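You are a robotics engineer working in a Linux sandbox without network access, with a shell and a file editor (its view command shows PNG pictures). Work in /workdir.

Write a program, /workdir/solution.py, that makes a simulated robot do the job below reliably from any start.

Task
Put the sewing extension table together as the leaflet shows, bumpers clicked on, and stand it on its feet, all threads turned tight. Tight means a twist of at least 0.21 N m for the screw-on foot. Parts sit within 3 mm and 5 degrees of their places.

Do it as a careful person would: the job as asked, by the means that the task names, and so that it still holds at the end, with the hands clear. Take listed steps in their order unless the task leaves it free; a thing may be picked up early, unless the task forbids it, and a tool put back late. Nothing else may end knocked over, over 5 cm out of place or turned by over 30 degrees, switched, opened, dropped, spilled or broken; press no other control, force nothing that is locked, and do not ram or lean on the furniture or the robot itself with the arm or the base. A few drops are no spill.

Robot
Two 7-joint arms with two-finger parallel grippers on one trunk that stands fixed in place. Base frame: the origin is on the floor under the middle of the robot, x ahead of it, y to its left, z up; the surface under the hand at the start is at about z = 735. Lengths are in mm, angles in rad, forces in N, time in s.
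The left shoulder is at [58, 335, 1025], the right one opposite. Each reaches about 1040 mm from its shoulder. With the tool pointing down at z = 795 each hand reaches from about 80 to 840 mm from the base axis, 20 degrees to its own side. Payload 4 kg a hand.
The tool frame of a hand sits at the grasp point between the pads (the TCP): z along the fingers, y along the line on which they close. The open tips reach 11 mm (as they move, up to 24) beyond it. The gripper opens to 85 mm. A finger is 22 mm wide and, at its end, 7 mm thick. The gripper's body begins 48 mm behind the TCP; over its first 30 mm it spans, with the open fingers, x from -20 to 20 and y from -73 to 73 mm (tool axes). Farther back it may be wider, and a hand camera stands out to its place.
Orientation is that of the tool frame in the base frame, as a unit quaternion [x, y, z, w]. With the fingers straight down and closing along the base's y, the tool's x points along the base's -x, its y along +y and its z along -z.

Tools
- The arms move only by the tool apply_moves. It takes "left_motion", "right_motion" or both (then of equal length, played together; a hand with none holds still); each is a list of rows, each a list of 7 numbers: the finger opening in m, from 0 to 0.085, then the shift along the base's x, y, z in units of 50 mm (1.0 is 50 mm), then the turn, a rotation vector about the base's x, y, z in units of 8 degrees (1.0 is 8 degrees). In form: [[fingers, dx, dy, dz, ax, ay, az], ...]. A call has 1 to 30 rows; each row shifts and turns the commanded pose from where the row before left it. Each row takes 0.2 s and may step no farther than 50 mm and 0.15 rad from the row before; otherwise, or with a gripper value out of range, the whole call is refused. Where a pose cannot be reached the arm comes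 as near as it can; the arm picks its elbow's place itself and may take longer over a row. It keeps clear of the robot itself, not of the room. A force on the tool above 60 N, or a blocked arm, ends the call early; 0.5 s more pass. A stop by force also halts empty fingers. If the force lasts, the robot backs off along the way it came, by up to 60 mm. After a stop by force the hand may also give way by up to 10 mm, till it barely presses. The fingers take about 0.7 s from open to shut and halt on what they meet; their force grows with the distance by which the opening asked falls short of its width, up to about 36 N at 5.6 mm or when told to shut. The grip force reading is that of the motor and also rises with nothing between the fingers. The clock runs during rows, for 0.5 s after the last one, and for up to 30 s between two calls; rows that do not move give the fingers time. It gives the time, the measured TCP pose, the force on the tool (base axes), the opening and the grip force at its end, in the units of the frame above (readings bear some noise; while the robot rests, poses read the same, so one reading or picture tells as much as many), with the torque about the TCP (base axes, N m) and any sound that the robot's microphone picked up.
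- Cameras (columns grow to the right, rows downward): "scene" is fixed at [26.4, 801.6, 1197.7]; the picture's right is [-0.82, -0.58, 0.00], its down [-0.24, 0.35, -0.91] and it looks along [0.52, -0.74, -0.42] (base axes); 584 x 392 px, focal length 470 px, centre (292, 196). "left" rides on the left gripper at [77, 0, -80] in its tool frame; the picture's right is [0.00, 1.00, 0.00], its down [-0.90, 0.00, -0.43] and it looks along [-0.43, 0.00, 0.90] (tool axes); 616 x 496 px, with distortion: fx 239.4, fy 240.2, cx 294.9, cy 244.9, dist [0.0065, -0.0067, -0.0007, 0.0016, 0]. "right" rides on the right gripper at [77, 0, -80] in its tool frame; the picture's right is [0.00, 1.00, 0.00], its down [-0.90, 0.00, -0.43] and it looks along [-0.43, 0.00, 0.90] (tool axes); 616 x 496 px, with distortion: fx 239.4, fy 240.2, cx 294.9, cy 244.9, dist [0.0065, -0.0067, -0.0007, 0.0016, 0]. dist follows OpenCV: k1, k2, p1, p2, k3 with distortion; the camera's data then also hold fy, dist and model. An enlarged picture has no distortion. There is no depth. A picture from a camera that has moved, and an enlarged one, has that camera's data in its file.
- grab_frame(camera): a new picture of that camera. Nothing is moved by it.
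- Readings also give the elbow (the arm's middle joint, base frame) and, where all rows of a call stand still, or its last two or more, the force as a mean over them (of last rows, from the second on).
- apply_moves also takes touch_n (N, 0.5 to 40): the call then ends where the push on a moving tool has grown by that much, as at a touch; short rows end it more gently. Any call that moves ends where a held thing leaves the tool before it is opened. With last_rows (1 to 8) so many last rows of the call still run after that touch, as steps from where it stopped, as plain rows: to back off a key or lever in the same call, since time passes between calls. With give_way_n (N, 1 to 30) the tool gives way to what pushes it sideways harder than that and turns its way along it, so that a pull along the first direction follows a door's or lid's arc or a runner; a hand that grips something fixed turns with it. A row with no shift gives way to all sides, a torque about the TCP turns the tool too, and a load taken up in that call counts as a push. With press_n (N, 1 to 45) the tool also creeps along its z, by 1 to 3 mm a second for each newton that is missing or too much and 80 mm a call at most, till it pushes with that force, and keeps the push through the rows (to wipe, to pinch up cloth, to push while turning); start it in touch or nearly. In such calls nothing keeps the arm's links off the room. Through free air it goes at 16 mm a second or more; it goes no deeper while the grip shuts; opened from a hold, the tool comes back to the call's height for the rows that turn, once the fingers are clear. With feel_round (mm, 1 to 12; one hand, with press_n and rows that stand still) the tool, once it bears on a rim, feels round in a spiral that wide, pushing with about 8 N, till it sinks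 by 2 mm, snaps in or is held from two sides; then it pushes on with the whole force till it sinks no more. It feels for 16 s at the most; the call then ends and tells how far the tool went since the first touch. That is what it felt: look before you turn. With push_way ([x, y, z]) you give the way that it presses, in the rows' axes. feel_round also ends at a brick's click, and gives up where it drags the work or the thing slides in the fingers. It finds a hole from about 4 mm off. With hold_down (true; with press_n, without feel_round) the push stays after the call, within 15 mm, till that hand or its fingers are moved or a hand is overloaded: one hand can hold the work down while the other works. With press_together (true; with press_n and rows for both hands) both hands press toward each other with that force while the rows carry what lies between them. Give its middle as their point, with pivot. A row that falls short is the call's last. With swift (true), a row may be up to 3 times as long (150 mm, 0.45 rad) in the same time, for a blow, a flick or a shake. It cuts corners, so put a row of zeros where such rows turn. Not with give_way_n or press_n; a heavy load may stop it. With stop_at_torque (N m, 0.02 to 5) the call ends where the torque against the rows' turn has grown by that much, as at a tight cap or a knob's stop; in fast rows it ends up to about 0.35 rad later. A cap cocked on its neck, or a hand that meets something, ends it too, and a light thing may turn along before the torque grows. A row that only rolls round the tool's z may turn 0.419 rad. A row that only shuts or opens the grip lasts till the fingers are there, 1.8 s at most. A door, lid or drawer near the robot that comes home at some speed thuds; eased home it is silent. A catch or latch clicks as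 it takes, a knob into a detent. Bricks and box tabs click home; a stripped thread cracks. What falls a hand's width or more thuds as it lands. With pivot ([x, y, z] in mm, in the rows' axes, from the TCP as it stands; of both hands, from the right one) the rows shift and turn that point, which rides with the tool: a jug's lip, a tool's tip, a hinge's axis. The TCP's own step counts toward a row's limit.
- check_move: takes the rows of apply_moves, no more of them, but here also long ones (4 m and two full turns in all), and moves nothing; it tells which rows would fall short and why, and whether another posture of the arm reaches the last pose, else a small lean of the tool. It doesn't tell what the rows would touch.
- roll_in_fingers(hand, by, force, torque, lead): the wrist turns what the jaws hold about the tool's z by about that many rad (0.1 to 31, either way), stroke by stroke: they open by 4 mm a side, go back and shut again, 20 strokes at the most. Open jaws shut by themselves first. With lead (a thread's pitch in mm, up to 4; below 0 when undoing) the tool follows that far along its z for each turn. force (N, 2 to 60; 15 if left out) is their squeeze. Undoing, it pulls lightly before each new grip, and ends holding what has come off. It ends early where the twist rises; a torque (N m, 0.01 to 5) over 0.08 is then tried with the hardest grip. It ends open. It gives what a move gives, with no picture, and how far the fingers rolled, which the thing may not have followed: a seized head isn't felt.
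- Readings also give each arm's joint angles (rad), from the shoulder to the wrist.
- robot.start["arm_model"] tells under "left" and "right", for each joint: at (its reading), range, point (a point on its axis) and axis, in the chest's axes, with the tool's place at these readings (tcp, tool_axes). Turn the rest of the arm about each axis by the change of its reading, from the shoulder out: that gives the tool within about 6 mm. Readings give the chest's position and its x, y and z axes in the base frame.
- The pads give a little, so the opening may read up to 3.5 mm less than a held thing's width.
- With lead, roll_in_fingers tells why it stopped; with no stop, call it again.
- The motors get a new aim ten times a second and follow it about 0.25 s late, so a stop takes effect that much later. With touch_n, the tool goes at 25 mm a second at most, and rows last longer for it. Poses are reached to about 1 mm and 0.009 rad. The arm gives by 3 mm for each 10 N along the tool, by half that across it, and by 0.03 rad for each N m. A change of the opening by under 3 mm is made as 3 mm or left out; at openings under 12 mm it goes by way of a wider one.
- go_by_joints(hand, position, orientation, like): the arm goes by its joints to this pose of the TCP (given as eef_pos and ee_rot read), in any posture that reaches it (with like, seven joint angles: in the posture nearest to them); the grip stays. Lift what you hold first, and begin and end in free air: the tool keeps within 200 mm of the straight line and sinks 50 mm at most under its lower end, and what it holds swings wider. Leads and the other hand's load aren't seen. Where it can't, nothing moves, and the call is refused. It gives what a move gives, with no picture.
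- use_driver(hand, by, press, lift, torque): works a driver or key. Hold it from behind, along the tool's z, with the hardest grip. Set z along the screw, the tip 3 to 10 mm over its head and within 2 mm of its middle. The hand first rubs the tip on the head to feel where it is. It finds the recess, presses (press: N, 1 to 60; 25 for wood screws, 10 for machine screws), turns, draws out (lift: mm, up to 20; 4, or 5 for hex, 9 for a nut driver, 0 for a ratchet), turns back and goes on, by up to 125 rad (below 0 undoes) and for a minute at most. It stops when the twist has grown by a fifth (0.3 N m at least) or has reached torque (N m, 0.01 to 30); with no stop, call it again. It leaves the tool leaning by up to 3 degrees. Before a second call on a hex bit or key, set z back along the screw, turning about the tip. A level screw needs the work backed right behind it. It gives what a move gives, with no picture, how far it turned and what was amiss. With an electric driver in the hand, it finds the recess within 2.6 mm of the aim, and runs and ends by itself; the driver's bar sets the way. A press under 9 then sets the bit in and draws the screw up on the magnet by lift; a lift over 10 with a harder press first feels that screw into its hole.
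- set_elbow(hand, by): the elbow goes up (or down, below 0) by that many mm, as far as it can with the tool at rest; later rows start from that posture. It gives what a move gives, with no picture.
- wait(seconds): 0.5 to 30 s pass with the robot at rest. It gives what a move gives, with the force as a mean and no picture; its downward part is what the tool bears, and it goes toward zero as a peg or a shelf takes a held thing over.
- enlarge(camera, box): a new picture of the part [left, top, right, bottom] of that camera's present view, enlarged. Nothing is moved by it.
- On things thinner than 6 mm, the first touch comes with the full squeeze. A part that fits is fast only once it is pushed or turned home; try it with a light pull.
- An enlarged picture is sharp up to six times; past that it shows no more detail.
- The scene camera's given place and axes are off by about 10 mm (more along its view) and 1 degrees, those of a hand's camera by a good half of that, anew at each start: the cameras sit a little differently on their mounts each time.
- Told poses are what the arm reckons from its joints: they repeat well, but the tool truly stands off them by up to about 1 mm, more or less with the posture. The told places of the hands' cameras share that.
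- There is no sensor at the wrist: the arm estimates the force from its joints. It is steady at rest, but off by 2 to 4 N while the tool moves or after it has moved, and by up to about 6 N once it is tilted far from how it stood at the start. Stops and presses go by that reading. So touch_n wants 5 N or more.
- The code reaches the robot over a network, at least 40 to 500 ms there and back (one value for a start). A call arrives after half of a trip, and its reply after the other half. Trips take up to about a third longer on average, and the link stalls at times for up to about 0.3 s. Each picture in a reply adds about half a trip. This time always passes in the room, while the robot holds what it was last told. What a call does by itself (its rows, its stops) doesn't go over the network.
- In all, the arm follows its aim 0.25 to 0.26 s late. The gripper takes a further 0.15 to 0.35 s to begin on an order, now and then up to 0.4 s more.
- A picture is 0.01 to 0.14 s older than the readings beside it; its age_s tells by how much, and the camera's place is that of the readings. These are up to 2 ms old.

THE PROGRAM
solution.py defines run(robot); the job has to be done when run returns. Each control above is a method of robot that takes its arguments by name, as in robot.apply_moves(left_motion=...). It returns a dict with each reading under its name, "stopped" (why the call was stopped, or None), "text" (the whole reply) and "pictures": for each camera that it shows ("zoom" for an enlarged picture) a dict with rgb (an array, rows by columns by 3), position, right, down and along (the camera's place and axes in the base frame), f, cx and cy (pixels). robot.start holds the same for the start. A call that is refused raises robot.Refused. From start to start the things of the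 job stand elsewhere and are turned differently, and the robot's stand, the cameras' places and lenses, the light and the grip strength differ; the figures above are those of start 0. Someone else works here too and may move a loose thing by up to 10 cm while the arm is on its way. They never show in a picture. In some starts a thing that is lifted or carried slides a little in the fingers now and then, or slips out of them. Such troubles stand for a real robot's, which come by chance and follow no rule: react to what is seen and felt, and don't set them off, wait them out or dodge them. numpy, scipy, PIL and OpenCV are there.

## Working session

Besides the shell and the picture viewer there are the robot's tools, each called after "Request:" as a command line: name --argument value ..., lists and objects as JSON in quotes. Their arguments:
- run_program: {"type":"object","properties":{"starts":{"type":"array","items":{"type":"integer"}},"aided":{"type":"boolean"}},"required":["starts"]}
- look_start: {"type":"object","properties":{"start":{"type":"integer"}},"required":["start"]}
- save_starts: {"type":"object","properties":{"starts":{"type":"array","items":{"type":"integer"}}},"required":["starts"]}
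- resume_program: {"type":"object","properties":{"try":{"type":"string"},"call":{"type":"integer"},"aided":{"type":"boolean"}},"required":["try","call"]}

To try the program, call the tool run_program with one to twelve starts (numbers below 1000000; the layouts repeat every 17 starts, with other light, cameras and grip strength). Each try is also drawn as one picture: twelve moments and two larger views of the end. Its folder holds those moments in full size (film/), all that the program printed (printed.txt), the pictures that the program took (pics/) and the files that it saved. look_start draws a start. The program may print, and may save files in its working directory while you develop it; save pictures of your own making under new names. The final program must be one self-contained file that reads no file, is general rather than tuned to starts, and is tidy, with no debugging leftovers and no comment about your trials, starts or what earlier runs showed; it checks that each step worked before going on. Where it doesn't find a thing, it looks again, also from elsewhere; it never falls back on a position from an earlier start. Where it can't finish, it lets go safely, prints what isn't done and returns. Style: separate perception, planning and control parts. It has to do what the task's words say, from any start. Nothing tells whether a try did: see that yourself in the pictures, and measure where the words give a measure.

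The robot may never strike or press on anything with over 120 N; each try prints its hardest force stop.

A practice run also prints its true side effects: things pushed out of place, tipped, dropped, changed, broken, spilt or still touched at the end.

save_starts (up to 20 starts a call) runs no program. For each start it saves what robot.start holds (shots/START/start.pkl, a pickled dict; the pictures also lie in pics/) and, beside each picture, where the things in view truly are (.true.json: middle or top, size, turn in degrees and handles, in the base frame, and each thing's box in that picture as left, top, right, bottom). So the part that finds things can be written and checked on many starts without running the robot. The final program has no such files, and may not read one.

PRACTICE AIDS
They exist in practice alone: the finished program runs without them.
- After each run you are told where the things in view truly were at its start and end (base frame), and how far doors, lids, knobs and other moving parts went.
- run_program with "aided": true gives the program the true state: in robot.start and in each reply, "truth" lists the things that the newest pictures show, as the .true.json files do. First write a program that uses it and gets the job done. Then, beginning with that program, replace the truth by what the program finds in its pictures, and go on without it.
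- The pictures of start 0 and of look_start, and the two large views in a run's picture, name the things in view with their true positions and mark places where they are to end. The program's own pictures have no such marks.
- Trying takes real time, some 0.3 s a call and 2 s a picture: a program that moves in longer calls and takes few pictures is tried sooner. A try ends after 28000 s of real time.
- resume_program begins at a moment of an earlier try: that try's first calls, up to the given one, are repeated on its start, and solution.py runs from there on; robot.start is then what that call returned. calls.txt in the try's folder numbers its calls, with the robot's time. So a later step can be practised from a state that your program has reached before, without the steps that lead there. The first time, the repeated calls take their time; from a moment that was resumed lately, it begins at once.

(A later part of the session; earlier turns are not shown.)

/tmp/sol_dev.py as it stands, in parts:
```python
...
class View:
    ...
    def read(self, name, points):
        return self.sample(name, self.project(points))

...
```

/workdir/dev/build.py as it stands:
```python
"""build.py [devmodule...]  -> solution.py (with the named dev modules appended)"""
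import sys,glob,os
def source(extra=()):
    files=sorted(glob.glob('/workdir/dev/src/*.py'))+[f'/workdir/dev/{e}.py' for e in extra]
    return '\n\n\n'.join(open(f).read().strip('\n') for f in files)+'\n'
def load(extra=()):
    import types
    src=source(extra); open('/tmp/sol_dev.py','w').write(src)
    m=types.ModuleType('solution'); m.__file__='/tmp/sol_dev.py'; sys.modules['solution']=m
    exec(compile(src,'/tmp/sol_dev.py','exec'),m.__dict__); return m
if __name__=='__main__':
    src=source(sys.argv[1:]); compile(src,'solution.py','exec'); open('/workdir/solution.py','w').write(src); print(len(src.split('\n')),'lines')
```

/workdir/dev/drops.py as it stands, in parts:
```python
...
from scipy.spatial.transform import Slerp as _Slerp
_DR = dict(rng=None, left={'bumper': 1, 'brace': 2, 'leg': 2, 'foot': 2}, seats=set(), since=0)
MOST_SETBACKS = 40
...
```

View /workdir/runs/029_start208/film.png

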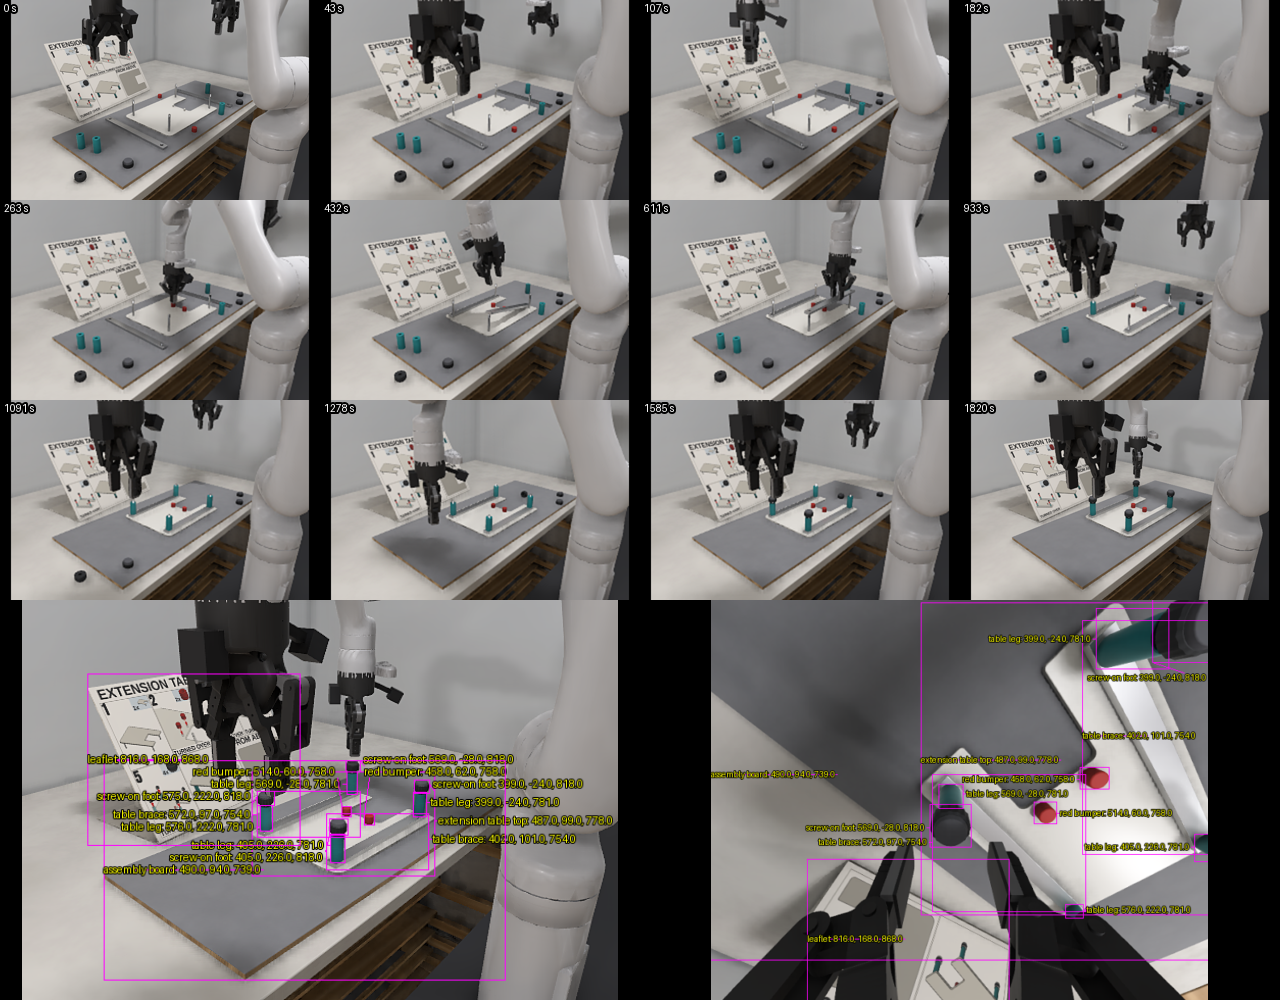

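```bash
cd /workdir; sed -n '/c334 /,/c340 /p' runs/029_start208/log.txt | cut -c1-200; echo '{"bumper": 1, "brace": 2, "leg": 2, "foot": 2}' > dev/drops.json
python3 - <<'EOF'
p='/workdir/dev/drops.py'; s=open(p).read()
s=s.replace("left={'bumper': 1, 'brace': 2, 'leg': 2, 'foot': 2}","left=_json.load(open('/workdir/dev/drops.json'))")
open(p,'w').write(s)
EOF
python3 dev/build.py hooks drops; df -h /workdir | tail -1; du -sh runs
```

```text
  583  639.8 c334 v33 taken [-0.38  0.33 -0.33] 22.10
  584  639.8 c335 v34 in hand <[-0.2  -0.   19.65] tilt [-0.   -2.49] m0.78 c3.4 n28 d2.46>
  587  641.6 c336 v34   stopped apply_moves stopped in row 5 (left hand): the held thing left the tool; the commanded pose is now the measured one
  587  641.6 c336 v34 CHECKPOINT xxoo........
  589  644.1 c337 v34 DROP leg transit P[557.51 364.11 871.43] z[-0. -0.  1.] yaw -27.77 seat [576.76 219.45 779.89]
  591  648.4 c340 v34   sounds [] 0.00
2920 lines
/dev/vda        252G  7.6G   74G  10% /
6.2G	runs
```

Request:
run_program --starts '[300,301,302,303,304,305,306,307,310,312]'

```text
start 300: the program ran to its end; ended at 1876 s after 1059 calls; force stops 0; side effects: none; picture: runs/030_start300/film.png
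truly, at the start (base frame, mm): extension table top middle [470.0, 39.0, 778.0], turned -89.0 degrees; table brace middle [367.0, 399.0, 748.0], turned 96.0 degrees; table brace middle [473.0, -166.0, 748.0], turned 2.0 degrees; table leg middle [425.0, 473.0, 758.0], turned 161.0 degrees; table leg middle [580.0, -349.0, 767.0], turned -156.0 degrees; table leg middle [609.0, 50.0, 767.0], turned -78.0 degrees; table leg middle [593.0, -309.0, 767.0], turned 91.0 degrees; red bumper middle [543.0, 322.0, 752.0], turned 9.0 degrees; red bumper middle [577.0, -218.0, 752.0], turned -128.0 degrees; screw-on foot middle [609.0, 394.0, 753.0], turned 41.0 degrees; screw-on foot middle [345.0, -325.0, 753.0], turned -164.0 degrees; screw-on foot middle [537.0, 269.0, 753.0], turned 64.0 degrees; screw-on foot middle [309.0, -60.0, 753.0], turned -87.0 degrees; assembly board middle [470.0, 39.0, 739.0], turned -89.0 degrees; leaflet middle [811.0, 69.0, 868.0], turned -103.0 degrees
truly, at the end (base frame, mm): extension table top middle [471.0, 40.0, 778.0], turned -90.0 degrees; table brace middle [556.0, 41.0, 754.0], turned -90.0 degrees; table brace middle [385.0, 40.0, 754.0], turned -90.0 degrees; table leg middle [555.0, 166.0, 781.0], turned 132.0 degrees; table leg middle [387.0, -85.0, 781.0], turned -142.0 degrees; table leg middle [385.0, 164.0, 781.0], turned 128.0 degrees; table leg middle [556.0, -84.0, 781.0], turned 122.0 degrees; red bumper middle [499.0, 3.0, 758.0], turned -47.0 degrees; red bumper middle [443.0, 2.0, 758.0], turned -116.0 degrees; screw-on foot middle [385.0, 165.0, 818.0], turned -136.0 degrees; screw-on foot middle [556.0, -84.0, 818.0], turned -106.0 degrees; screw-on foot middle [555.0, 166.0, 818.0], turned 71.0 degrees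; screw-on foot middle [386.0, -85.0, 818.0], turned 143.0 degrees
c82 Trying again: the bumper slipped out of the fingers.
c129 Trying again: the bumper met something on its way down.
c231 Trying again: the bumper slipped out of the fingers.
c312 Trying again: the brace slipped out of the fingers.
c395 Trying again: the brace slipped out of the fingers.
c478 Trying again: the leg slid in the fingers.
c561 Trying again: the leg slipped out of the fingers.
c714 Trying again: the foot slipped out of the fingers.
c763 Trying again: the foot slipped out of the fingers.
c828 Trying again: the foot met something on its way down.
c947 Trying again: the foot slid in the fingers.
c1056 Giving up: ALL MOUNTED.
c1059 Not done: foot not driven home (4 of 4); the table does not stand on its feet.

start 301: the program ran to its end; ended at 991 s after 509 calls; force stops 0; side effects: none; picture: runs/030_start301/film.png
truly, at the start (base frame, mm): extension table top middle [434.0, 51.0, 778.0], turned -91.0 degrees; table brace middle [436.0, 256.0, 748.0], turned -2.0 degrees; table brace middle [433.0, -154.0, 748.0], turned 0.0 degrees; table leg middle [484.0, 326.0, 767.0], turned 66.0 degrees; table leg middle [276.0, -8.0, 767.0], turned -102.0 degrees; table leg middle [591.0, 154.0, 767.0], turned -68.0 degrees; table leg middle [507.0, -383.0, 745.0], turned -1.0 degrees; red bumper middle [274.0, 331.0, 752.0], turned -91.0 degrees; red bumper middle [477.0, -193.0, 752.0], turned -116.0 degrees; screw-on foot middle [321.0, 307.0, 753.0], turned 113.0 degrees; screw-on foot middle [581.0, -41.0, 753.0], turned -24.0 degrees; screw-on foot middle [419.0, 433.0, 753.0], turned 32.0 degrees; screw-on foot middle [423.0, -355.0, 750.0], turned 61.0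 degrees; assembly board middle [434.0, 51.0, 739.0], turned -91.0 degrees; leaflet middle [786.0, 14.0, 868.0], turned -73.0 degrees
truly, at the end (base frame, mm): extension table top middle [434.0, 51.0, 778.0], turned -91.0 degrees; table brace middle [436.0, 256.0, 748.0], turned -2.0 degrees; table brace middle [433.0, -154.0, 748.0], turned 0.0 degrees; table leg middle [276.0, -8.0, 767.0], turned -102.0 degrees; table leg middle [591.0, 154.0, 767.0], turned -68.0 degrees; table leg middle [507.0, -383.0, 745.0], turned -1.0 degrees; red bumper middle [416.0, 21.0, 758.0], turned -112.0 degrees; red bumper middle [477.0, -193.0, 752.0], turned -116.0 degrees; screw-on foot middle [321.0, 307.0, 753.0], turned 113.0 degrees; screw-on foot middle [581.0, -41.0, 753.0], turned -24.0 degrees; screw-on foot middle [423.0, -355.0, 750.0], turned 61.0 degrees
c112 Trying again: the bumper slipped out of the fingers.
c176 Trying again: the bumper is not where it was.
c242 Trying again: the bumper is not where it was.
c305 Trying again: the bumper is not where it was.
c372 Trying again: the bumper is not where it was.
c439 Trying again: the bumper is not where it was.
c505 Trying again: the bumper is not where it was.
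c505 Giving up: stuck.
c509 Not done: bumper not fitted (2 of 2); brace not fitted (2 of 2); leg not fitted (4 of 4); foot not fitted (4 of 4); the table does not stand on its feet.

start 302: the program ran to its end; ended at 1216 s after 549 calls; force stops 0; side effects: none; picture: runs/030_start302/film.png
truly, at the start (base frame, mm): extension table top middle [596.0, 105.0, 778.0], turned 81.0 degrees; table brace middle [367.0, 467.0, 748.0], turned -87.0 degrees; table brace middle [368.0, 23.0, 748.0], turned 92.0 degrees; table leg middle [589.0, 345.0, 767.0], turned 168.0 degrees; table leg middle [586.0, -245.0, 767.0], turned 60.0 degrees; table leg middle [479.0, 522.0, 767.0], turned -98.0 degrees; table leg middle [603.0, -169.0, 767.0], turned 80.0 degrees; red bumper middle [709.0, 325.0, 744.0], turned 88.0 degrees; red bumper middle [533.0, -237.0, 752.0], turned 24.0 degrees; screw-on foot middle [377.0, 232.0, 753.0], turned -136.0 degrees; screw-on foot middle [660.0, -247.0, 753.0], turned 98.0 degrees; screw-on foot middle [669.0, 412.0, 753.0], turned 76.0 degrees; screw-on foot middle [554.0, -169.0, 753.0], turned 81.0 degrees; assembly board middle [530.0, 150.0, 739.0], turned -90.0 degrees
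truly, at the end (base frame, mm): extension table top middle [598.0, 105.0, 778.0], turned 81.0 degrees; table brace middle [515.0, 119.0, 754.0], turned -99.0 degrees; table brace middle [743.0, 72.0, 739.0], turned 82.0 degrees; table leg middle [589.0, 345.0, 767.0], turned 168.0 degrees; table leg middle [586.0, -245.0, 767.0], turned 60.0 degrees; table leg middle [479.0, 522.0, 767.0], turned -98.0 degrees; table leg middle [603.0, -169.0, 767.0], turned 80.0 degrees; red bumper middle [632.0, 138.0, 758.0], turned 62.0 degrees; red bumper middle [577.0, 147.0, 758.0], turned 69.0 degrees; screw-on foot middle [377.0, 232.0, 753.0], turned -136.0 degrees; screw-on foot middle [660.0, -247.0, 753.0], turned 98.0 degrees; screw-on foot middle [669.0, 412.0, 753.0], turned 76.0 degrees; screw-on foot middle [554.0, -169.0, 753.0], turned 81.0 degrees
c119 Trying again: the bumper slipped out of the fingers.
c242 Trying again: the brace slipped out of the fingers.
c318 Trying again: the brace slipped out of the fingers.
c356 Trying again: no brace was found that a hand can take.
c393 Trying again: no brace was found that a hand can take.
c431 Trying again: no brace was found that a hand can take.
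c469 Trying again: no brace was found that a hand can take.
c507 Trying again: no brace was found that a hand can take.
c546 Trying again: no brace was found that a hand can take.
c546 Giving up: stuck.
c549 Not done: brace not fitted (1 of 2); leg not fitted (4 of 4); foot not fitted (4 of 4); the table does not stand on its feet.

start 303: the program ran to its end; ended at 1519 s after 823 calls; force stops 0; side effects: none; picture: runs/030_start303/film.png
truly, at the start (base frame, mm): extension table top middle [480.0, 100.0, 778.0], turned -90.0 degrees; table brace middle [431.0, 339.0, 748.0], turned 179.0 degrees; table brace middle [480.0, -105.0, 748.0], turned 1.0 degrees; table leg middle [322.0, 448.0, 767.0], turned -123.0 degrees; table leg middle [418.0, -248.0, 767.0], turned 34.0 degrees; table leg middle [636.0, 254.0, 767.0], turned 67.0 degrees; table leg middle [343.0, -148.0, 767.0], turned 53.0 degrees; red bumper middle [512.0, 487.0, 752.0], turned -47.0 degrees; red bumper middle [621.0, -330.0, 743.0], turned -61.0 degrees; screw-on foot middle [335.0, 192.0, 753.0], turned 78.0 degrees; screw-on foot middle [635.0, 96.0, 753.0], turned -48.0 degrees; screw-on foot middle [549.0, 399.0, 753.0], turned 35.0 degrees; screw-on foot middle [328.0, -20.0, 753.0], turned 28.0 degrees; assembly board middle [480.0, 100.0, 739.0], turned -90.0 degrees
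truly, at the end (base frame, mm): extension table top middle [482.0, 102.0, 778.0], turned -91.0 degrees; table brace middle [567.0, 100.0, 754.0], turned -90.0 degrees; table brace middle [397.0, 102.0, 754.0], turned 89.0 degrees; table leg middle [398.0, 227.0, 781.0], turned 52.0 degrees; table leg middle [566.0, -23.0, 781.0], turned 52.0 degrees; table leg middle [396.0, -23.0, 781.0], turned 28.0 degrees; table leg middle [567.0, 226.0, 781.0], turned 110.0 degrees; red bumper middle [509.0, 63.0, 758.0], turned 127.0 degrees; red bumper middle [453.0, 64.0, 758.0], turned -62.0 degrees; screw-on foot middle [395.0, -22.0, 818.0], turned 137.0 degrees; screw-on foot middle [398.0, 228.0, 818.0], turned -75.0 degrees; screw-on foot middle [568.0, 226.0, 818.0], turned -145.0 degrees; screw-on foot middle [565.0, -24.0, 818.0], turned 87.0 degrees
c83 Trying again: the bumper slipped out of the fingers.
c223 Trying again: the brace slipped out of the fingers.
c296 Trying again: the brace slipped out of the fingers.
c376 Trying again: the leg slipped out of the fingers.
c423 Trying again: the leg slipped out of the fingers.
c551 Trying again: the foot slipped out of the fingers.
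c621 Trying again: the right hand cannot reach there.
c758 Trying again: the foot is not where it was.
c820 Giving up: ALL MOUNTED.
c823 Not done: foot not driven home (4 of 4); the table does not stand on its feet.

start 304: the program ran to its end; ended at 2239 s after 1149 calls; force stops 0; side effects: ext foot1 on the floor; picture: runs/030_start304/film.png
truly, at the start (base frame, mm): extension table top middle [541.0, -38.0, 778.0], turned -91.0 degrees; table brace middle [544.0, 167.0, 748.0], turned -2.0 degrees; table brace middle [494.0, -249.0, 748.0], turned 7.0 degrees; table leg middle [551.0, 246.0, 767.0], turned 177.0 degrees; table leg middle [703.0, -351.0, 767.0], turned -152.0 degrees; table leg middle [705.0, 102.0, 767.0], turned 35.0 degrees; table leg middle [393.0, -324.0, 767.0], turned 23.0 degrees; red bumper middle [590.0, 281.0, 752.0], turned 98.0 degrees; red bumper middle [668.0, -245.0, 752.0], turned 105.0 degrees; screw-on foot middle [366.0, 113.0, 750.0], turned 113.0 degrees; screw-on foot middle [391.0, -182.0, 753.0], turned 32.0 degrees; screw-on foot middle [438.0, 323.0, 753.0], turned 70.0 degrees; screw-on foot middle [458.0, -402.0, 753.0], turned -52.0 degrees; assembly board middle [541.0, -38.0, 739.0], turned -91.0 degrees
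truly, at the end (base frame, mm): extension table top middle [532.0, -42.0, 778.0], turned -84.0 degrees; table brace middle [617.0, -33.0, 754.0], turned -85.0 degrees; table brace middle [447.0, -50.0, 754.0], turned 95.0 degrees; table leg middle [605.0, 91.0, 781.0], turned 143.0 degrees; table leg middle [460.0, -175.0, 781.0], turned 160.0 degrees; table leg middle [436.0, 74.0, 781.0], turned 126.0 degrees; table leg middle [628.0, -158.0, 781.0], turned 34.0 degrees; red bumper middle [508.0, -83.0, 758.0], turned 34.0 degrees; red bumper middle [564.0, -77.0, 758.0], turned -158.0 degrees; screw-on foot middle [459.0, -175.0, 818.0], turned 120.0 degrees; screw-on foot middle [605.0, 90.0, 818.0], turned -50.0 degrees; screw-on foot middle [435.0, 74.0, 818.0], turned -48.0 degrees
c83 Trying again: the bumper slipped out of the fingers.
c196 Trying again: the brace slipped out of the fingers.
c248 Trying again: the brace slipped out of the fingers.
c297 Trying again: the right hand was stopped on its way: stopped (right hand): the held thing left the tool; the commanded pose is now the measured one.
c420 Trying again: the leg slipped out of the fingers.
c491 Trying again: the leg slipped out of the fingers.
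c625 Trying again: the foot slid in the fingers.
c723 Trying again: the foot slipped out of the fingers.
c833 Trying again: no foot was found that a hand can take.
c889 Trying again: no foot was found that a hand can take.
c939 Trying again: no foot was found that a hand can take.
c993 Trying again: no foot was found that a hand can take.
c1047 Trying again: no foot was found that a hand can take.
c1097 Trying again: no foot was found that a hand can take.
c1149 Trying again: no foot was found that a hand can take.
c1149 Giving up: stuck.
c1149 Not done: foot not fitted (1 of 4); foot not driven home (3 of 4); the table does not stand on its feet.

start 305: the program ran to its end; ended at 2234 s after 1145 calls; force stops 0; side effects: none; picture: runs/030_start305/film.png
truly, at the start (base frame, mm): extension table top middle [439.0, 57.0, 778.0], turned -90.0 degrees; table brace middle [440.0, 262.0, 748.0], turned -1.0 degrees; table brace middle [596.0, -14.0, 748.0], turned -98.0 degrees; table leg middle [484.0, 387.0, 767.0], turned -40.0 degrees; table leg middle [578.0, -201.0, 767.0], turned -172.0 degrees; table leg middle [604.0, 301.0, 767.0], turned -115.0 degrees; table leg middle [344.0, -182.0, 767.0], turned -120.0 degrees; red bumper middle [605.0, 455.0, 752.0], turned 59.0 degrees; red bumper middle [352.0, -292.0, 752.0], turned -118.0 degrees; screw-on foot middle [545.0, 340.0, 753.0], turned 144.0 degrees; screw-on foot middle [614.0, -306.0, 750.0], turned 28.0 degrees; screw-on foot middle [399.0, -332.0, 753.0], turned 136.0 degrees; assembly board middle [439.0, 57.0, 739.0], turned -90.0 degrees; leaflet middle [797.0, 17.0, 868.0], turned -76.0 degrees
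truly, at the end (base frame, mm): extension table top middle [440.0, 54.0, 778.0], turned -90.0 degrees; table brace middle [525.0, 54.0, 754.0], turned 90.0 degrees; table brace middle [355.0, 53.0, 754.0], turned -90.0 degrees; table leg middle [355.0, 179.0, 781.0], turned 159.0 degrees; table leg middle [525.0, -71.0, 781.0], turned -158.0 degrees; table leg middle [525.0, 179.0, 781.0], turned -128.0 degrees; table leg middle [355.0, -71.0, 781.0], turned -164.0 degrees; red bumper middle [468.0, 16.0, 758.0], turned -3.0 degrees; red bumper middle [412.0, 16.0, 758.0], turned -148.0 degrees; screw-on foot middle [525.0, 179.0, 818.0], turned 52.0 degrees; screw-on foot middle [355.0, -71.0, 818.0], turned -177.0 degrees; screw-on foot middle [355.0, 179.0, 818.0], turned 149.0 degrees
c83 Trying again: the bumper slipped out of the fingers.
c140 Trying again: the fingers missed the bumper.
c222 Trying again: the brace slipped out of the fingers.
c298 Trying again: the brace slipped out of the fingers.
c379 Trying again: the leg slipped out of the fingers.
c474 Trying again: the leg slipped out of the fingers.
c615 Trying again: the foot slipped out of the fingers.
c654 Trying again: the foot is not where it was.
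c717 Trying again: the foot is not where it was.
c782 Trying again: the foot is not where it was.
c820 Trying again: the foot is not where it was.
c883 Trying again: the foot is not where it was.
c1005 Trying again: the foot slid in the fingers.
c1141 Giving up: ALL MOUNTED.
c1145 Not done: foot not driven home (4 of 4); the table does not stand on its feet.

start 306: the program ran to its end; ended at 2827 s after 1734 calls; force stops 0; side effects: none; picture: runs/030_start306/film.png
truly, at the start (base frame, mm): extension table top middle [530.0, 50.0, 778.0], turned -90.0 degrees; table brace middle [711.0, 239.0, 745.0], turned -84.0 degrees; table brace middle [530.0, -155.0, 748.0], turned 1.0 degrees; table leg middle [555.0, 341.0, 767.0], turned 58.0 degrees; table leg middle [450.0, -229.0, 767.0], turned -110.0 degrees; table leg middle [473.0, 247.0, 767.0], turned 11.0 degrees; table leg middle [398.0, -301.0, 767.0], turned 149.0 degrees; red bumper middle [394.0, 473.0, 743.0], turned 176.0 degrees; red bumper middle [542.0, -326.0, 752.0], turned 128.0 degrees; screw-on foot middle [377.0, 367.0, 753.0], turned 148.0 degrees; screw-on foot middle [489.0, -389.0, 744.0], turned 76.0 degrees; screw-on foot middle [672.0, 410.0, 753.0], turned 88.0 degrees; screw-on foot middle [709.0, -134.0, 750.0], turned 46.0 degrees; assembly board middle [530.0, 50.0, 739.0], turned -90.0 degrees
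truly, at the end (base frame, mm): extension table top middle [530.0, 49.0, 778.0], turned -88.0 degrees; table brace middle [615.0, 51.0, 754.0], turned 92.0 degrees; table brace middle [445.0, 46.0, 754.0], turned -88.0 degrees; table leg middle [442.0, 171.0, 781.0], turned -22.0 degrees; table leg middle [619.0, -74.0, 781.0], turned -93.0 degrees; table leg middle [611.0, 176.0, 781.0], turned -172.0 degrees; table leg middle [450.0, -79.0, 781.0], turned 134.0 degrees; red bumper middle [559.0, 11.0, 758.0], turned 175.0 degrees; red bumper middle [503.0, 10.0, 758.0], turned 113.0 degrees; screw-on foot middle [442.0, 171.0, 818.0], turned 113.0 degrees; screw-on foot middle [449.0, -79.0, 818.0], turned 93.0 degrees; screw-on foot middle [611.0, 176.0, 818.0], turned -147.0 degrees; screw-on foot middle [619.0, -74.0, 818.0], turned 125.0 degrees
c83 Trying again: the bumper slipped out of the fingers.
c170 Trying again: no bumper was found that a hand can take.
c318 Trying again: the brace slipped out of the fingers.
c389 Trying again: no brace was found that a hand can take.
c477 Trying again: the leg slipped out of the fingers.
c527 Trying again: the leg slipped out of the fingers.
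c752 Trying again: the leg did not go on.
c844 Trying again: the leg did not go on.
c1034 Trying again: the leg did not go on.
c1159 Trying again: the leg did not go on.
c1325 Trying again: no leg was found that a hand can take.
c1435 Trying again: the foot slipped out of the fingers.
c1479 Trying again: the fingers missed the foot.
c1527 Trying again: the foot slipped out of the fingers.
c1731 Giving up: ALL MOUNTED.
c1734 Not done: foot not driven home (4 of 4); the table does not stand on its feet.

start 307: the program ran to its end; ended at 1876 s after 944 calls; force stops 0; side effects: none; picture: runs/030_start307/film.png
truly, at the start (base frame, mm): extension table top middle [533.0, 55.0, 778.0], turned -91.0 degrees; table brace middle [535.0, 260.0, 748.0], turned -2.0 degrees; table brace middle [531.0, -150.0, 748.0], turned 0.0 degrees; table leg middle [703.0, 125.0, 767.0], turned 151.0 degrees; table leg middle [433.0, -278.0, 767.0], turned 67.0 degrees; table leg middle [687.0, 317.0, 767.0], turned 141.0 degrees; table leg middle [636.0, -326.0, 767.0], turned 124.0 degrees; red bumper middle [353.0, 267.0, 744.0], turned -89.0 degrees; red bumper middle [538.0, -343.0, 752.0], turned -131.0 degrees; screw-on foot middle [494.0, 407.0, 753.0], turned 62.0 degrees; screw-on foot middle [569.0, -246.0, 753.0], turned 109.0 degrees; screw-on foot middle [685.0, 483.0, 744.0], turned 23.0 degrees; screw-on foot middle [585.0, -383.0, 744.0], turned -177.0 degrees; assembly board middle [533.0, 55.0, 739.0], turned -91.0 degrees
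truly, at the end (base frame, mm): extension table top middle [549.0, 97.0, 778.0], turned -73.0 degrees; table brace middle [631.0, 122.0, 754.0], turned -73.0 degrees; table brace middle [468.0, 72.0, 754.0], turned -73.0 degrees; table leg middle [594.0, 242.0, 781.0], turned 126.0 degrees; table leg middle [667.0, 2.0, 781.0], turned 98.0 degrees; table leg middle [432.0, 192.0, 781.0], turned 51.0 degrees; table leg middle [503.0, -47.0, 781.0], turned 127.0 degrees; red bumper middle [587.0, 69.0, 758.0], turned -133.0 degrees; red bumper middle [533.0, 53.0, 758.0], turned -130.0 degrees; screw-on foot middle [432.0, 193.0, 818.0], turned 0.0 degrees; screw-on foot middle [503.0, -47.0, 818.0], turned -124.0 degrees; screw-on foot middle [595.0, 241.0, 818.0], turned -135.0 degrees; screw-on foot middle [666.0, 2.0, 818.0], turned -176.0 degrees
c103 Trying again: the bumper slipped out of the fingers.
c200 Trying again: the brace slipped out of the fingers.
c249 Trying again: the brace slipped out of the fingers.
c293 Trying again: the brace slipped out of the fingers.
c360 Trying again: the top has moved.
c430 Trying again: the brace slipped out of the fingers.
c512 Trying again: the leg slid in the fingers.
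c564 Trying again: the leg slipped out of the fingers.
c745 Trying again: the foot slipped out of the fingers.
c822 Trying again: the foot slipped out of the fingers.
c940 Giving up: ALL MOUNTED.
c944 Not done: foot not driven home (4 of 4); the table does not stand on its feet.

start 310: the program ran to its end; ended at 1599 s after 883 calls; force stops 0; side effects: none; picture: runs/030_start310/film.png
truly, at the start (base frame, mm): extension table top middle [490.0, 94.0, 778.0], turned -91.0 degrees; table brace middle [494.0, 299.0, 748.0], turned -2.0 degrees; table brace middle [486.0, -111.0, 748.0], turned 0.0 degrees; table leg middle [545.0, 463.0, 767.0], turned -78.0 degrees; table leg middle [346.0, -24.0, 767.0], turned 142.0 degrees; table leg middle [492.0, 445.0, 767.0], turned -37.0 degrees; table leg middle [502.0, -184.0, 767.0], turned 139.0 degrees; red bumper middle [349.0, 158.0, 752.0], turned -144.0 degrees; red bumper middle [630.0, 7.0, 752.0], turned -172.0 degrees; screw-on foot middle [434.0, 541.0, 744.0], turned 73.0 degrees; screw-on foot middle [338.0, -167.0, 753.0], turned -115.0 degrees; screw-on foot middle [378.0, 431.0, 753.0], turned -134.0 degrees; screw-on foot middle [375.0, -255.0, 753.0], turned 101.0 degrees; assembly board middle [490.0, 94.0, 739.0], turned -91.0 degrees
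truly, at the end (base frame, mm): extension table top middle [490.0, 94.0, 778.0], turned -91.0 degrees; table brace middle [575.0, 91.0, 754.0], turned -92.0 degrees; table brace middle [404.0, 95.0, 754.0], turned 89.0 degrees; table leg middle [408.0, 220.0, 781.0], turned -39.0 degrees; table leg middle [578.0, 216.0, 781.0], turned -59.0 degrees; table leg middle [503.0, -184.0, 767.0], turned 139.0 degrees; red bumper middle [517.0, 55.0, 758.0], turned 55.0 degrees; red bumper middle [461.0, 56.0, 758.0], turned 158.0 degrees; screw-on foot middle [434.0, 541.0, 744.0], turned 73.0 degrees; screw-on foot middle [338.0, -167.0, 753.0], turned -115.0 degrees; screw-on foot middle [378.0, 431.0, 753.0], turned -134.0 degrees; screw-on foot middle [375.0, -255.0, 753.0], turned 101.0 degrees
c111 Trying again: the bumper slipped out of the fingers.
c220 Trying again: the bumper does not show on its seat.
c312 Trying again: the brace slipped out of the fingers.
c350 Trying again: the brace is not where it was.
c423 Trying again: the brace slipped out of the fingers.
c472 Trying again: the top is not in sight.
c479 Trying again: the top is not in sight.
c644 Trying again: the top is not in sight.
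c651 Trying again: the top is not in sight.
c701 Trying again: the leg slipped out of the fingers.
c763 Trying again: the leg does not show on its seat.
c811 Trying again: the top is not in sight.
c818 Trying again: the top is not in sight.
c881 Trying again: the leg does not show on its seat.
c881 Giving up: stuck.
c883 Not done: leg not fitted (3 of 4); foot not fitted (4 of 4); the table does not stand on its feet.

start 312: the program ran to its end; ended at 1728 s after 860 calls; force stops 0; side effects: none; picture: runs/030_start312/film.png
truly, at the start (base frame, mm): extension table top middle [385.0, -36.0, 778.0], turned -89.0 degrees; table brace middle [507.0, 279.0, 748.0], turned 92.0 degrees; table brace middle [550.0, -365.0, 748.0], turned 74.0 degrees; table leg middle [276.0, 155.0, 767.0], turned 33.0 degrees; table leg middle [526.0, -101.0, 767.0], turned 175.0 degrees; table leg middle [255.0, 418.0, 758.0], turned -65.0 degrees; table leg middle [349.0, -250.0, 767.0], turned 4.0 degrees; red bumper middle [231.0, 235.0, 752.0], turned 68.0 degrees; red bumper middle [261.0, -279.0, 752.0], turned -137.0 degrees; screw-on foot middle [434.0, 251.0, 753.0], turned 28.0 degrees; screw-on foot middle [534.0, -161.0, 753.0], turned 155.0 degrees; screw-on foot middle [314.0, 229.0, 753.0], turned 60.0 degrees; screw-on foot middle [379.0, -333.0, 753.0], turned 127.0 degrees; leaflet middle [732.0, 95.0, 868.0], turned -93.0 degrees; assembly board middle [385.0, -36.0, 739.0], turned -89.0 degrees
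truly, at the end (base frame, mm): extension table top middle [379.0, -36.0, 778.0], turned -92.0 degrees; table brace middle [294.0, -34.0, 754.0], turned 88.0 degrees; table brace middle [464.0, -39.0, 754.0], turned 88.0 degrees; table leg middle [291.0, -159.0, 781.0], turned -114.0 degrees; table leg middle [299.0, 91.0, 781.0], turned -143.0 degrees; table leg middle [468.0, 87.0, 781.0], turned -175.0 degrees; table leg middle [460.0, -163.0, 781.0], turned 1.0 degrees; red bumper middle [406.0, -75.0, 758.0], turned 38.0 degrees; red bumper middle [350.0, -73.0, 758.0], turned -140.0 degrees; screw-on foot middle [460.0, -163.0, 818.0], turned -130.0 degrees; screw-on foot middle [298.0, 91.0, 818.0], turned -121.0 degrees; screw-on foot middle [291.0, -158.0, 818.0], turned -21.0 degrees; screw-on foot middle [468.0, 87.0, 818.0], turned 125.0 degrees
c83 Trying again: the bumper slipped out of the fingers.
c201 Trying again: the brace slipped out of the fingers.
c282 Trying again: the brace slipped out of the fingers.
c396 Trying again: the leg slipped out of the fingers.
c445 Trying again: the leg slipped out of the fingers.
c656 Trying again: the foot slipped out of the fingers.
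c735 Trying again: the foot slipped out of the fingers.
c856 Giving up: ALL MOUNTED.
c860 Not done: foot not driven home (4 of 4); the table does not stand on its feet.
```

```bash
cd /workdir; grep -E "DROP|PRINT|list_loose|plan_next|examine|closed_end|seat " runs/030_start301/log.txt | cut -c1-200 | head -30
```

```text
  153  145.6 c66 v28 list_loose_parts bumper[ 477. -191.  753.] leg[591. 156. 768.] leg[483. 327. 768.] leg[ 507. -381.  746.] leg[275.  -7. 768.] brace[435. 258. 748.] brace[ 432. -152.  747.] foot[ 
  153  145.6 c66 v28 seat bumper <[405.74  14.98 758.35] tilt [0. 0.] m0.00 c0.0 n0 d10.00> [0. 0. 0.]
  153  145.6 c66 v28 seat bumper <[461.74  14.52 758.35] tilt [0. 0.] m0.00 c0.0 n0 d10.00> [0. 0. 0.]
  154  145.6 c66 v28 seat foot <[350.11 178.43 822.24] tilt [-0. -0.] m0.07 c0.0 n6 d1.27> [0.01 0.02 8.89]
  154  145.6 c66 v28 seat foot <[520.1  177.04 821.58] tilt [-0.  0.] m0.02 c0.0 n3 d3.96> [-0.    0.01  8.23]
  154  145.6 c66 v28 seat foot <[347.85 -71.52 810.02] tilt [-0.  0.] m0.07 c0.0 n14 d1.14> [-0.02 -0.17 -3.34]
  154  145.6 c66 v28 seat foot <[518.03 -72.95 807.46] tilt [-0.  0.] m0.10 c0.0 n25 d0.88> [ 0.    0.01 -5.9 ]
  189  214.7 c94 v40 list_loose_parts bumper[ 477. -191.  753.] leg[591. 156. 768.] leg[483. 327. 768.] leg[ 507. -381.  746.] leg[275.  -7. 768.] brace[435. 258. 748.] brace[ 432. -152.  747.] foot[ 
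  194  214.7 c94 v40 plan_next right bumper P[273.51 330.29 743.9 ] z[0. 0. 1.] yaw 0.00 shift [ 38. -28.   8.] tool P[273.51 330.29 770.4 ] z[ 0.  0. -1.] yaw 180.00 slack 8.0
  202  232.1 c102 v43 closed_end [-0.02  0.02  1.  ]
  203  232.1 c102 v43 examine P[272.96 332.22 751.98] z[-0.01  0.01  1.  ] yaw 0.00 moved [-0.55  1.92  8.08]
  214  246.6 c109 v45 DROP bumper near P[415.22  21.95 856.48] z[-0. -0.  1.] yaw 88.22 seat [405.74  14.98 757.34]
  216  251.1 c112 v45 PRINT Trying again: the bumper slipped out of the fingers.
  272  297.8 c141 v57 list_loose_parts bumper[ 477. -191.  752.] bumper[416.  23. 758.] leg[ 507. -381.  745.] leg[590. 156. 770.] leg[484. 326. 767.] leg[275.  -7. 767.] brace[436. 258. 748.] brace[ 
  272  297.8 c141 v57 seat foot <[349.91 178.83 817.5 ] tilt [0. 0.] m0.02 c0.0 n2 d3.49> [-0.03 -0.05  5.09]
  272  297.8 c141 v57 seat foot <[519.99 177.4  820.73] tilt [ 0. -0.] m0.07 c0.0 n13 d0.88> [-0.06  0.03  8.32]
  272  297.8 c141 v57 seat foot <[347.73 -71.17 809.03] tilt [ 0. -0.] m0.08 c0.0 n17 d0.86> [-0.03 -0.09 -3.38]
  272  297.8 c141 v57 seat foot <[517.8  -72.64 818.32] tilt [-0.  0.] m0.06 c0.0 n15 d1.13> [-0.01 -0.01  5.91]
  304  360.4 c169 v69 list_loose_parts bumper[ 477. -191.  752.] bumper[416.  23. 758.] leg[ 507. -381.  745.] leg[590. 156. 770.] leg[484. 326. 767.] leg[275.  -7. 767.] brace[436. 258. 748.] brace[ 
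  304  360.4 c169 v69 plan_next left bumper P[415.94  22.74 757.51] z[0. 0. 1.] yaw 0.00 direct [38. 28.  8.] tool P[415.94  22.74 776.51] z[ 0.  0. -1.] yaw -150.00 slack 8.0
  310  371.8 c176 v72 closed_end None
  310  371.8 c176 v72 examine None moved None
  310  371.8 c176 v72 PRINT Trying again: the bumper is not where it was.
  350  418.9 c208 v84 list_loose_parts bumper[ 477. -191.  752.] bumper[416.  23. 758.] leg[591. 156. 768.] leg[484. 327. 767.] leg[ 507. -381.  745.] leg[275.  -7. 767.] brace[ 433. -152.  747.] foot
  350  418.9 c208 v84 seat brace <[348.85  53.62 761.19] tilt [-0.03  0.  ] m0.15 c0.2 n92 d0.65> [-0.02  0.05  7.72]
  350  418.9 c208 v84 seat brace <[518.67  52.28 757.88] tilt [-0.05  0.  ] m0.15 c0.1 n121 d0.66> [ 0.03 -0.12  4.41]
  383  478.6 c235 v96 list_loose_parts bumper[ 477. -191.  752.] bumper[416.  23. 758.] leg[591. 156. 768.] leg[484. 327. 767.] leg[ 507. -381.  745.] leg[275.  -7. 767.] brace[ 433. -152.  747.] foot
  383  478.6 c235 v96 plan_next left bumper P[415.83  22.54 757.6 ] z[0. 0. 1.] yaw 0.00 direct [38. 28.  8.] tool P[415.83  22.54 776.6 ] z[ 0.  0. -1.] yaw -150.00 slack 8.0
  389  492.2 c242 v99 closed_end None
  389  492.2 c242 v99 examine None moved None
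```

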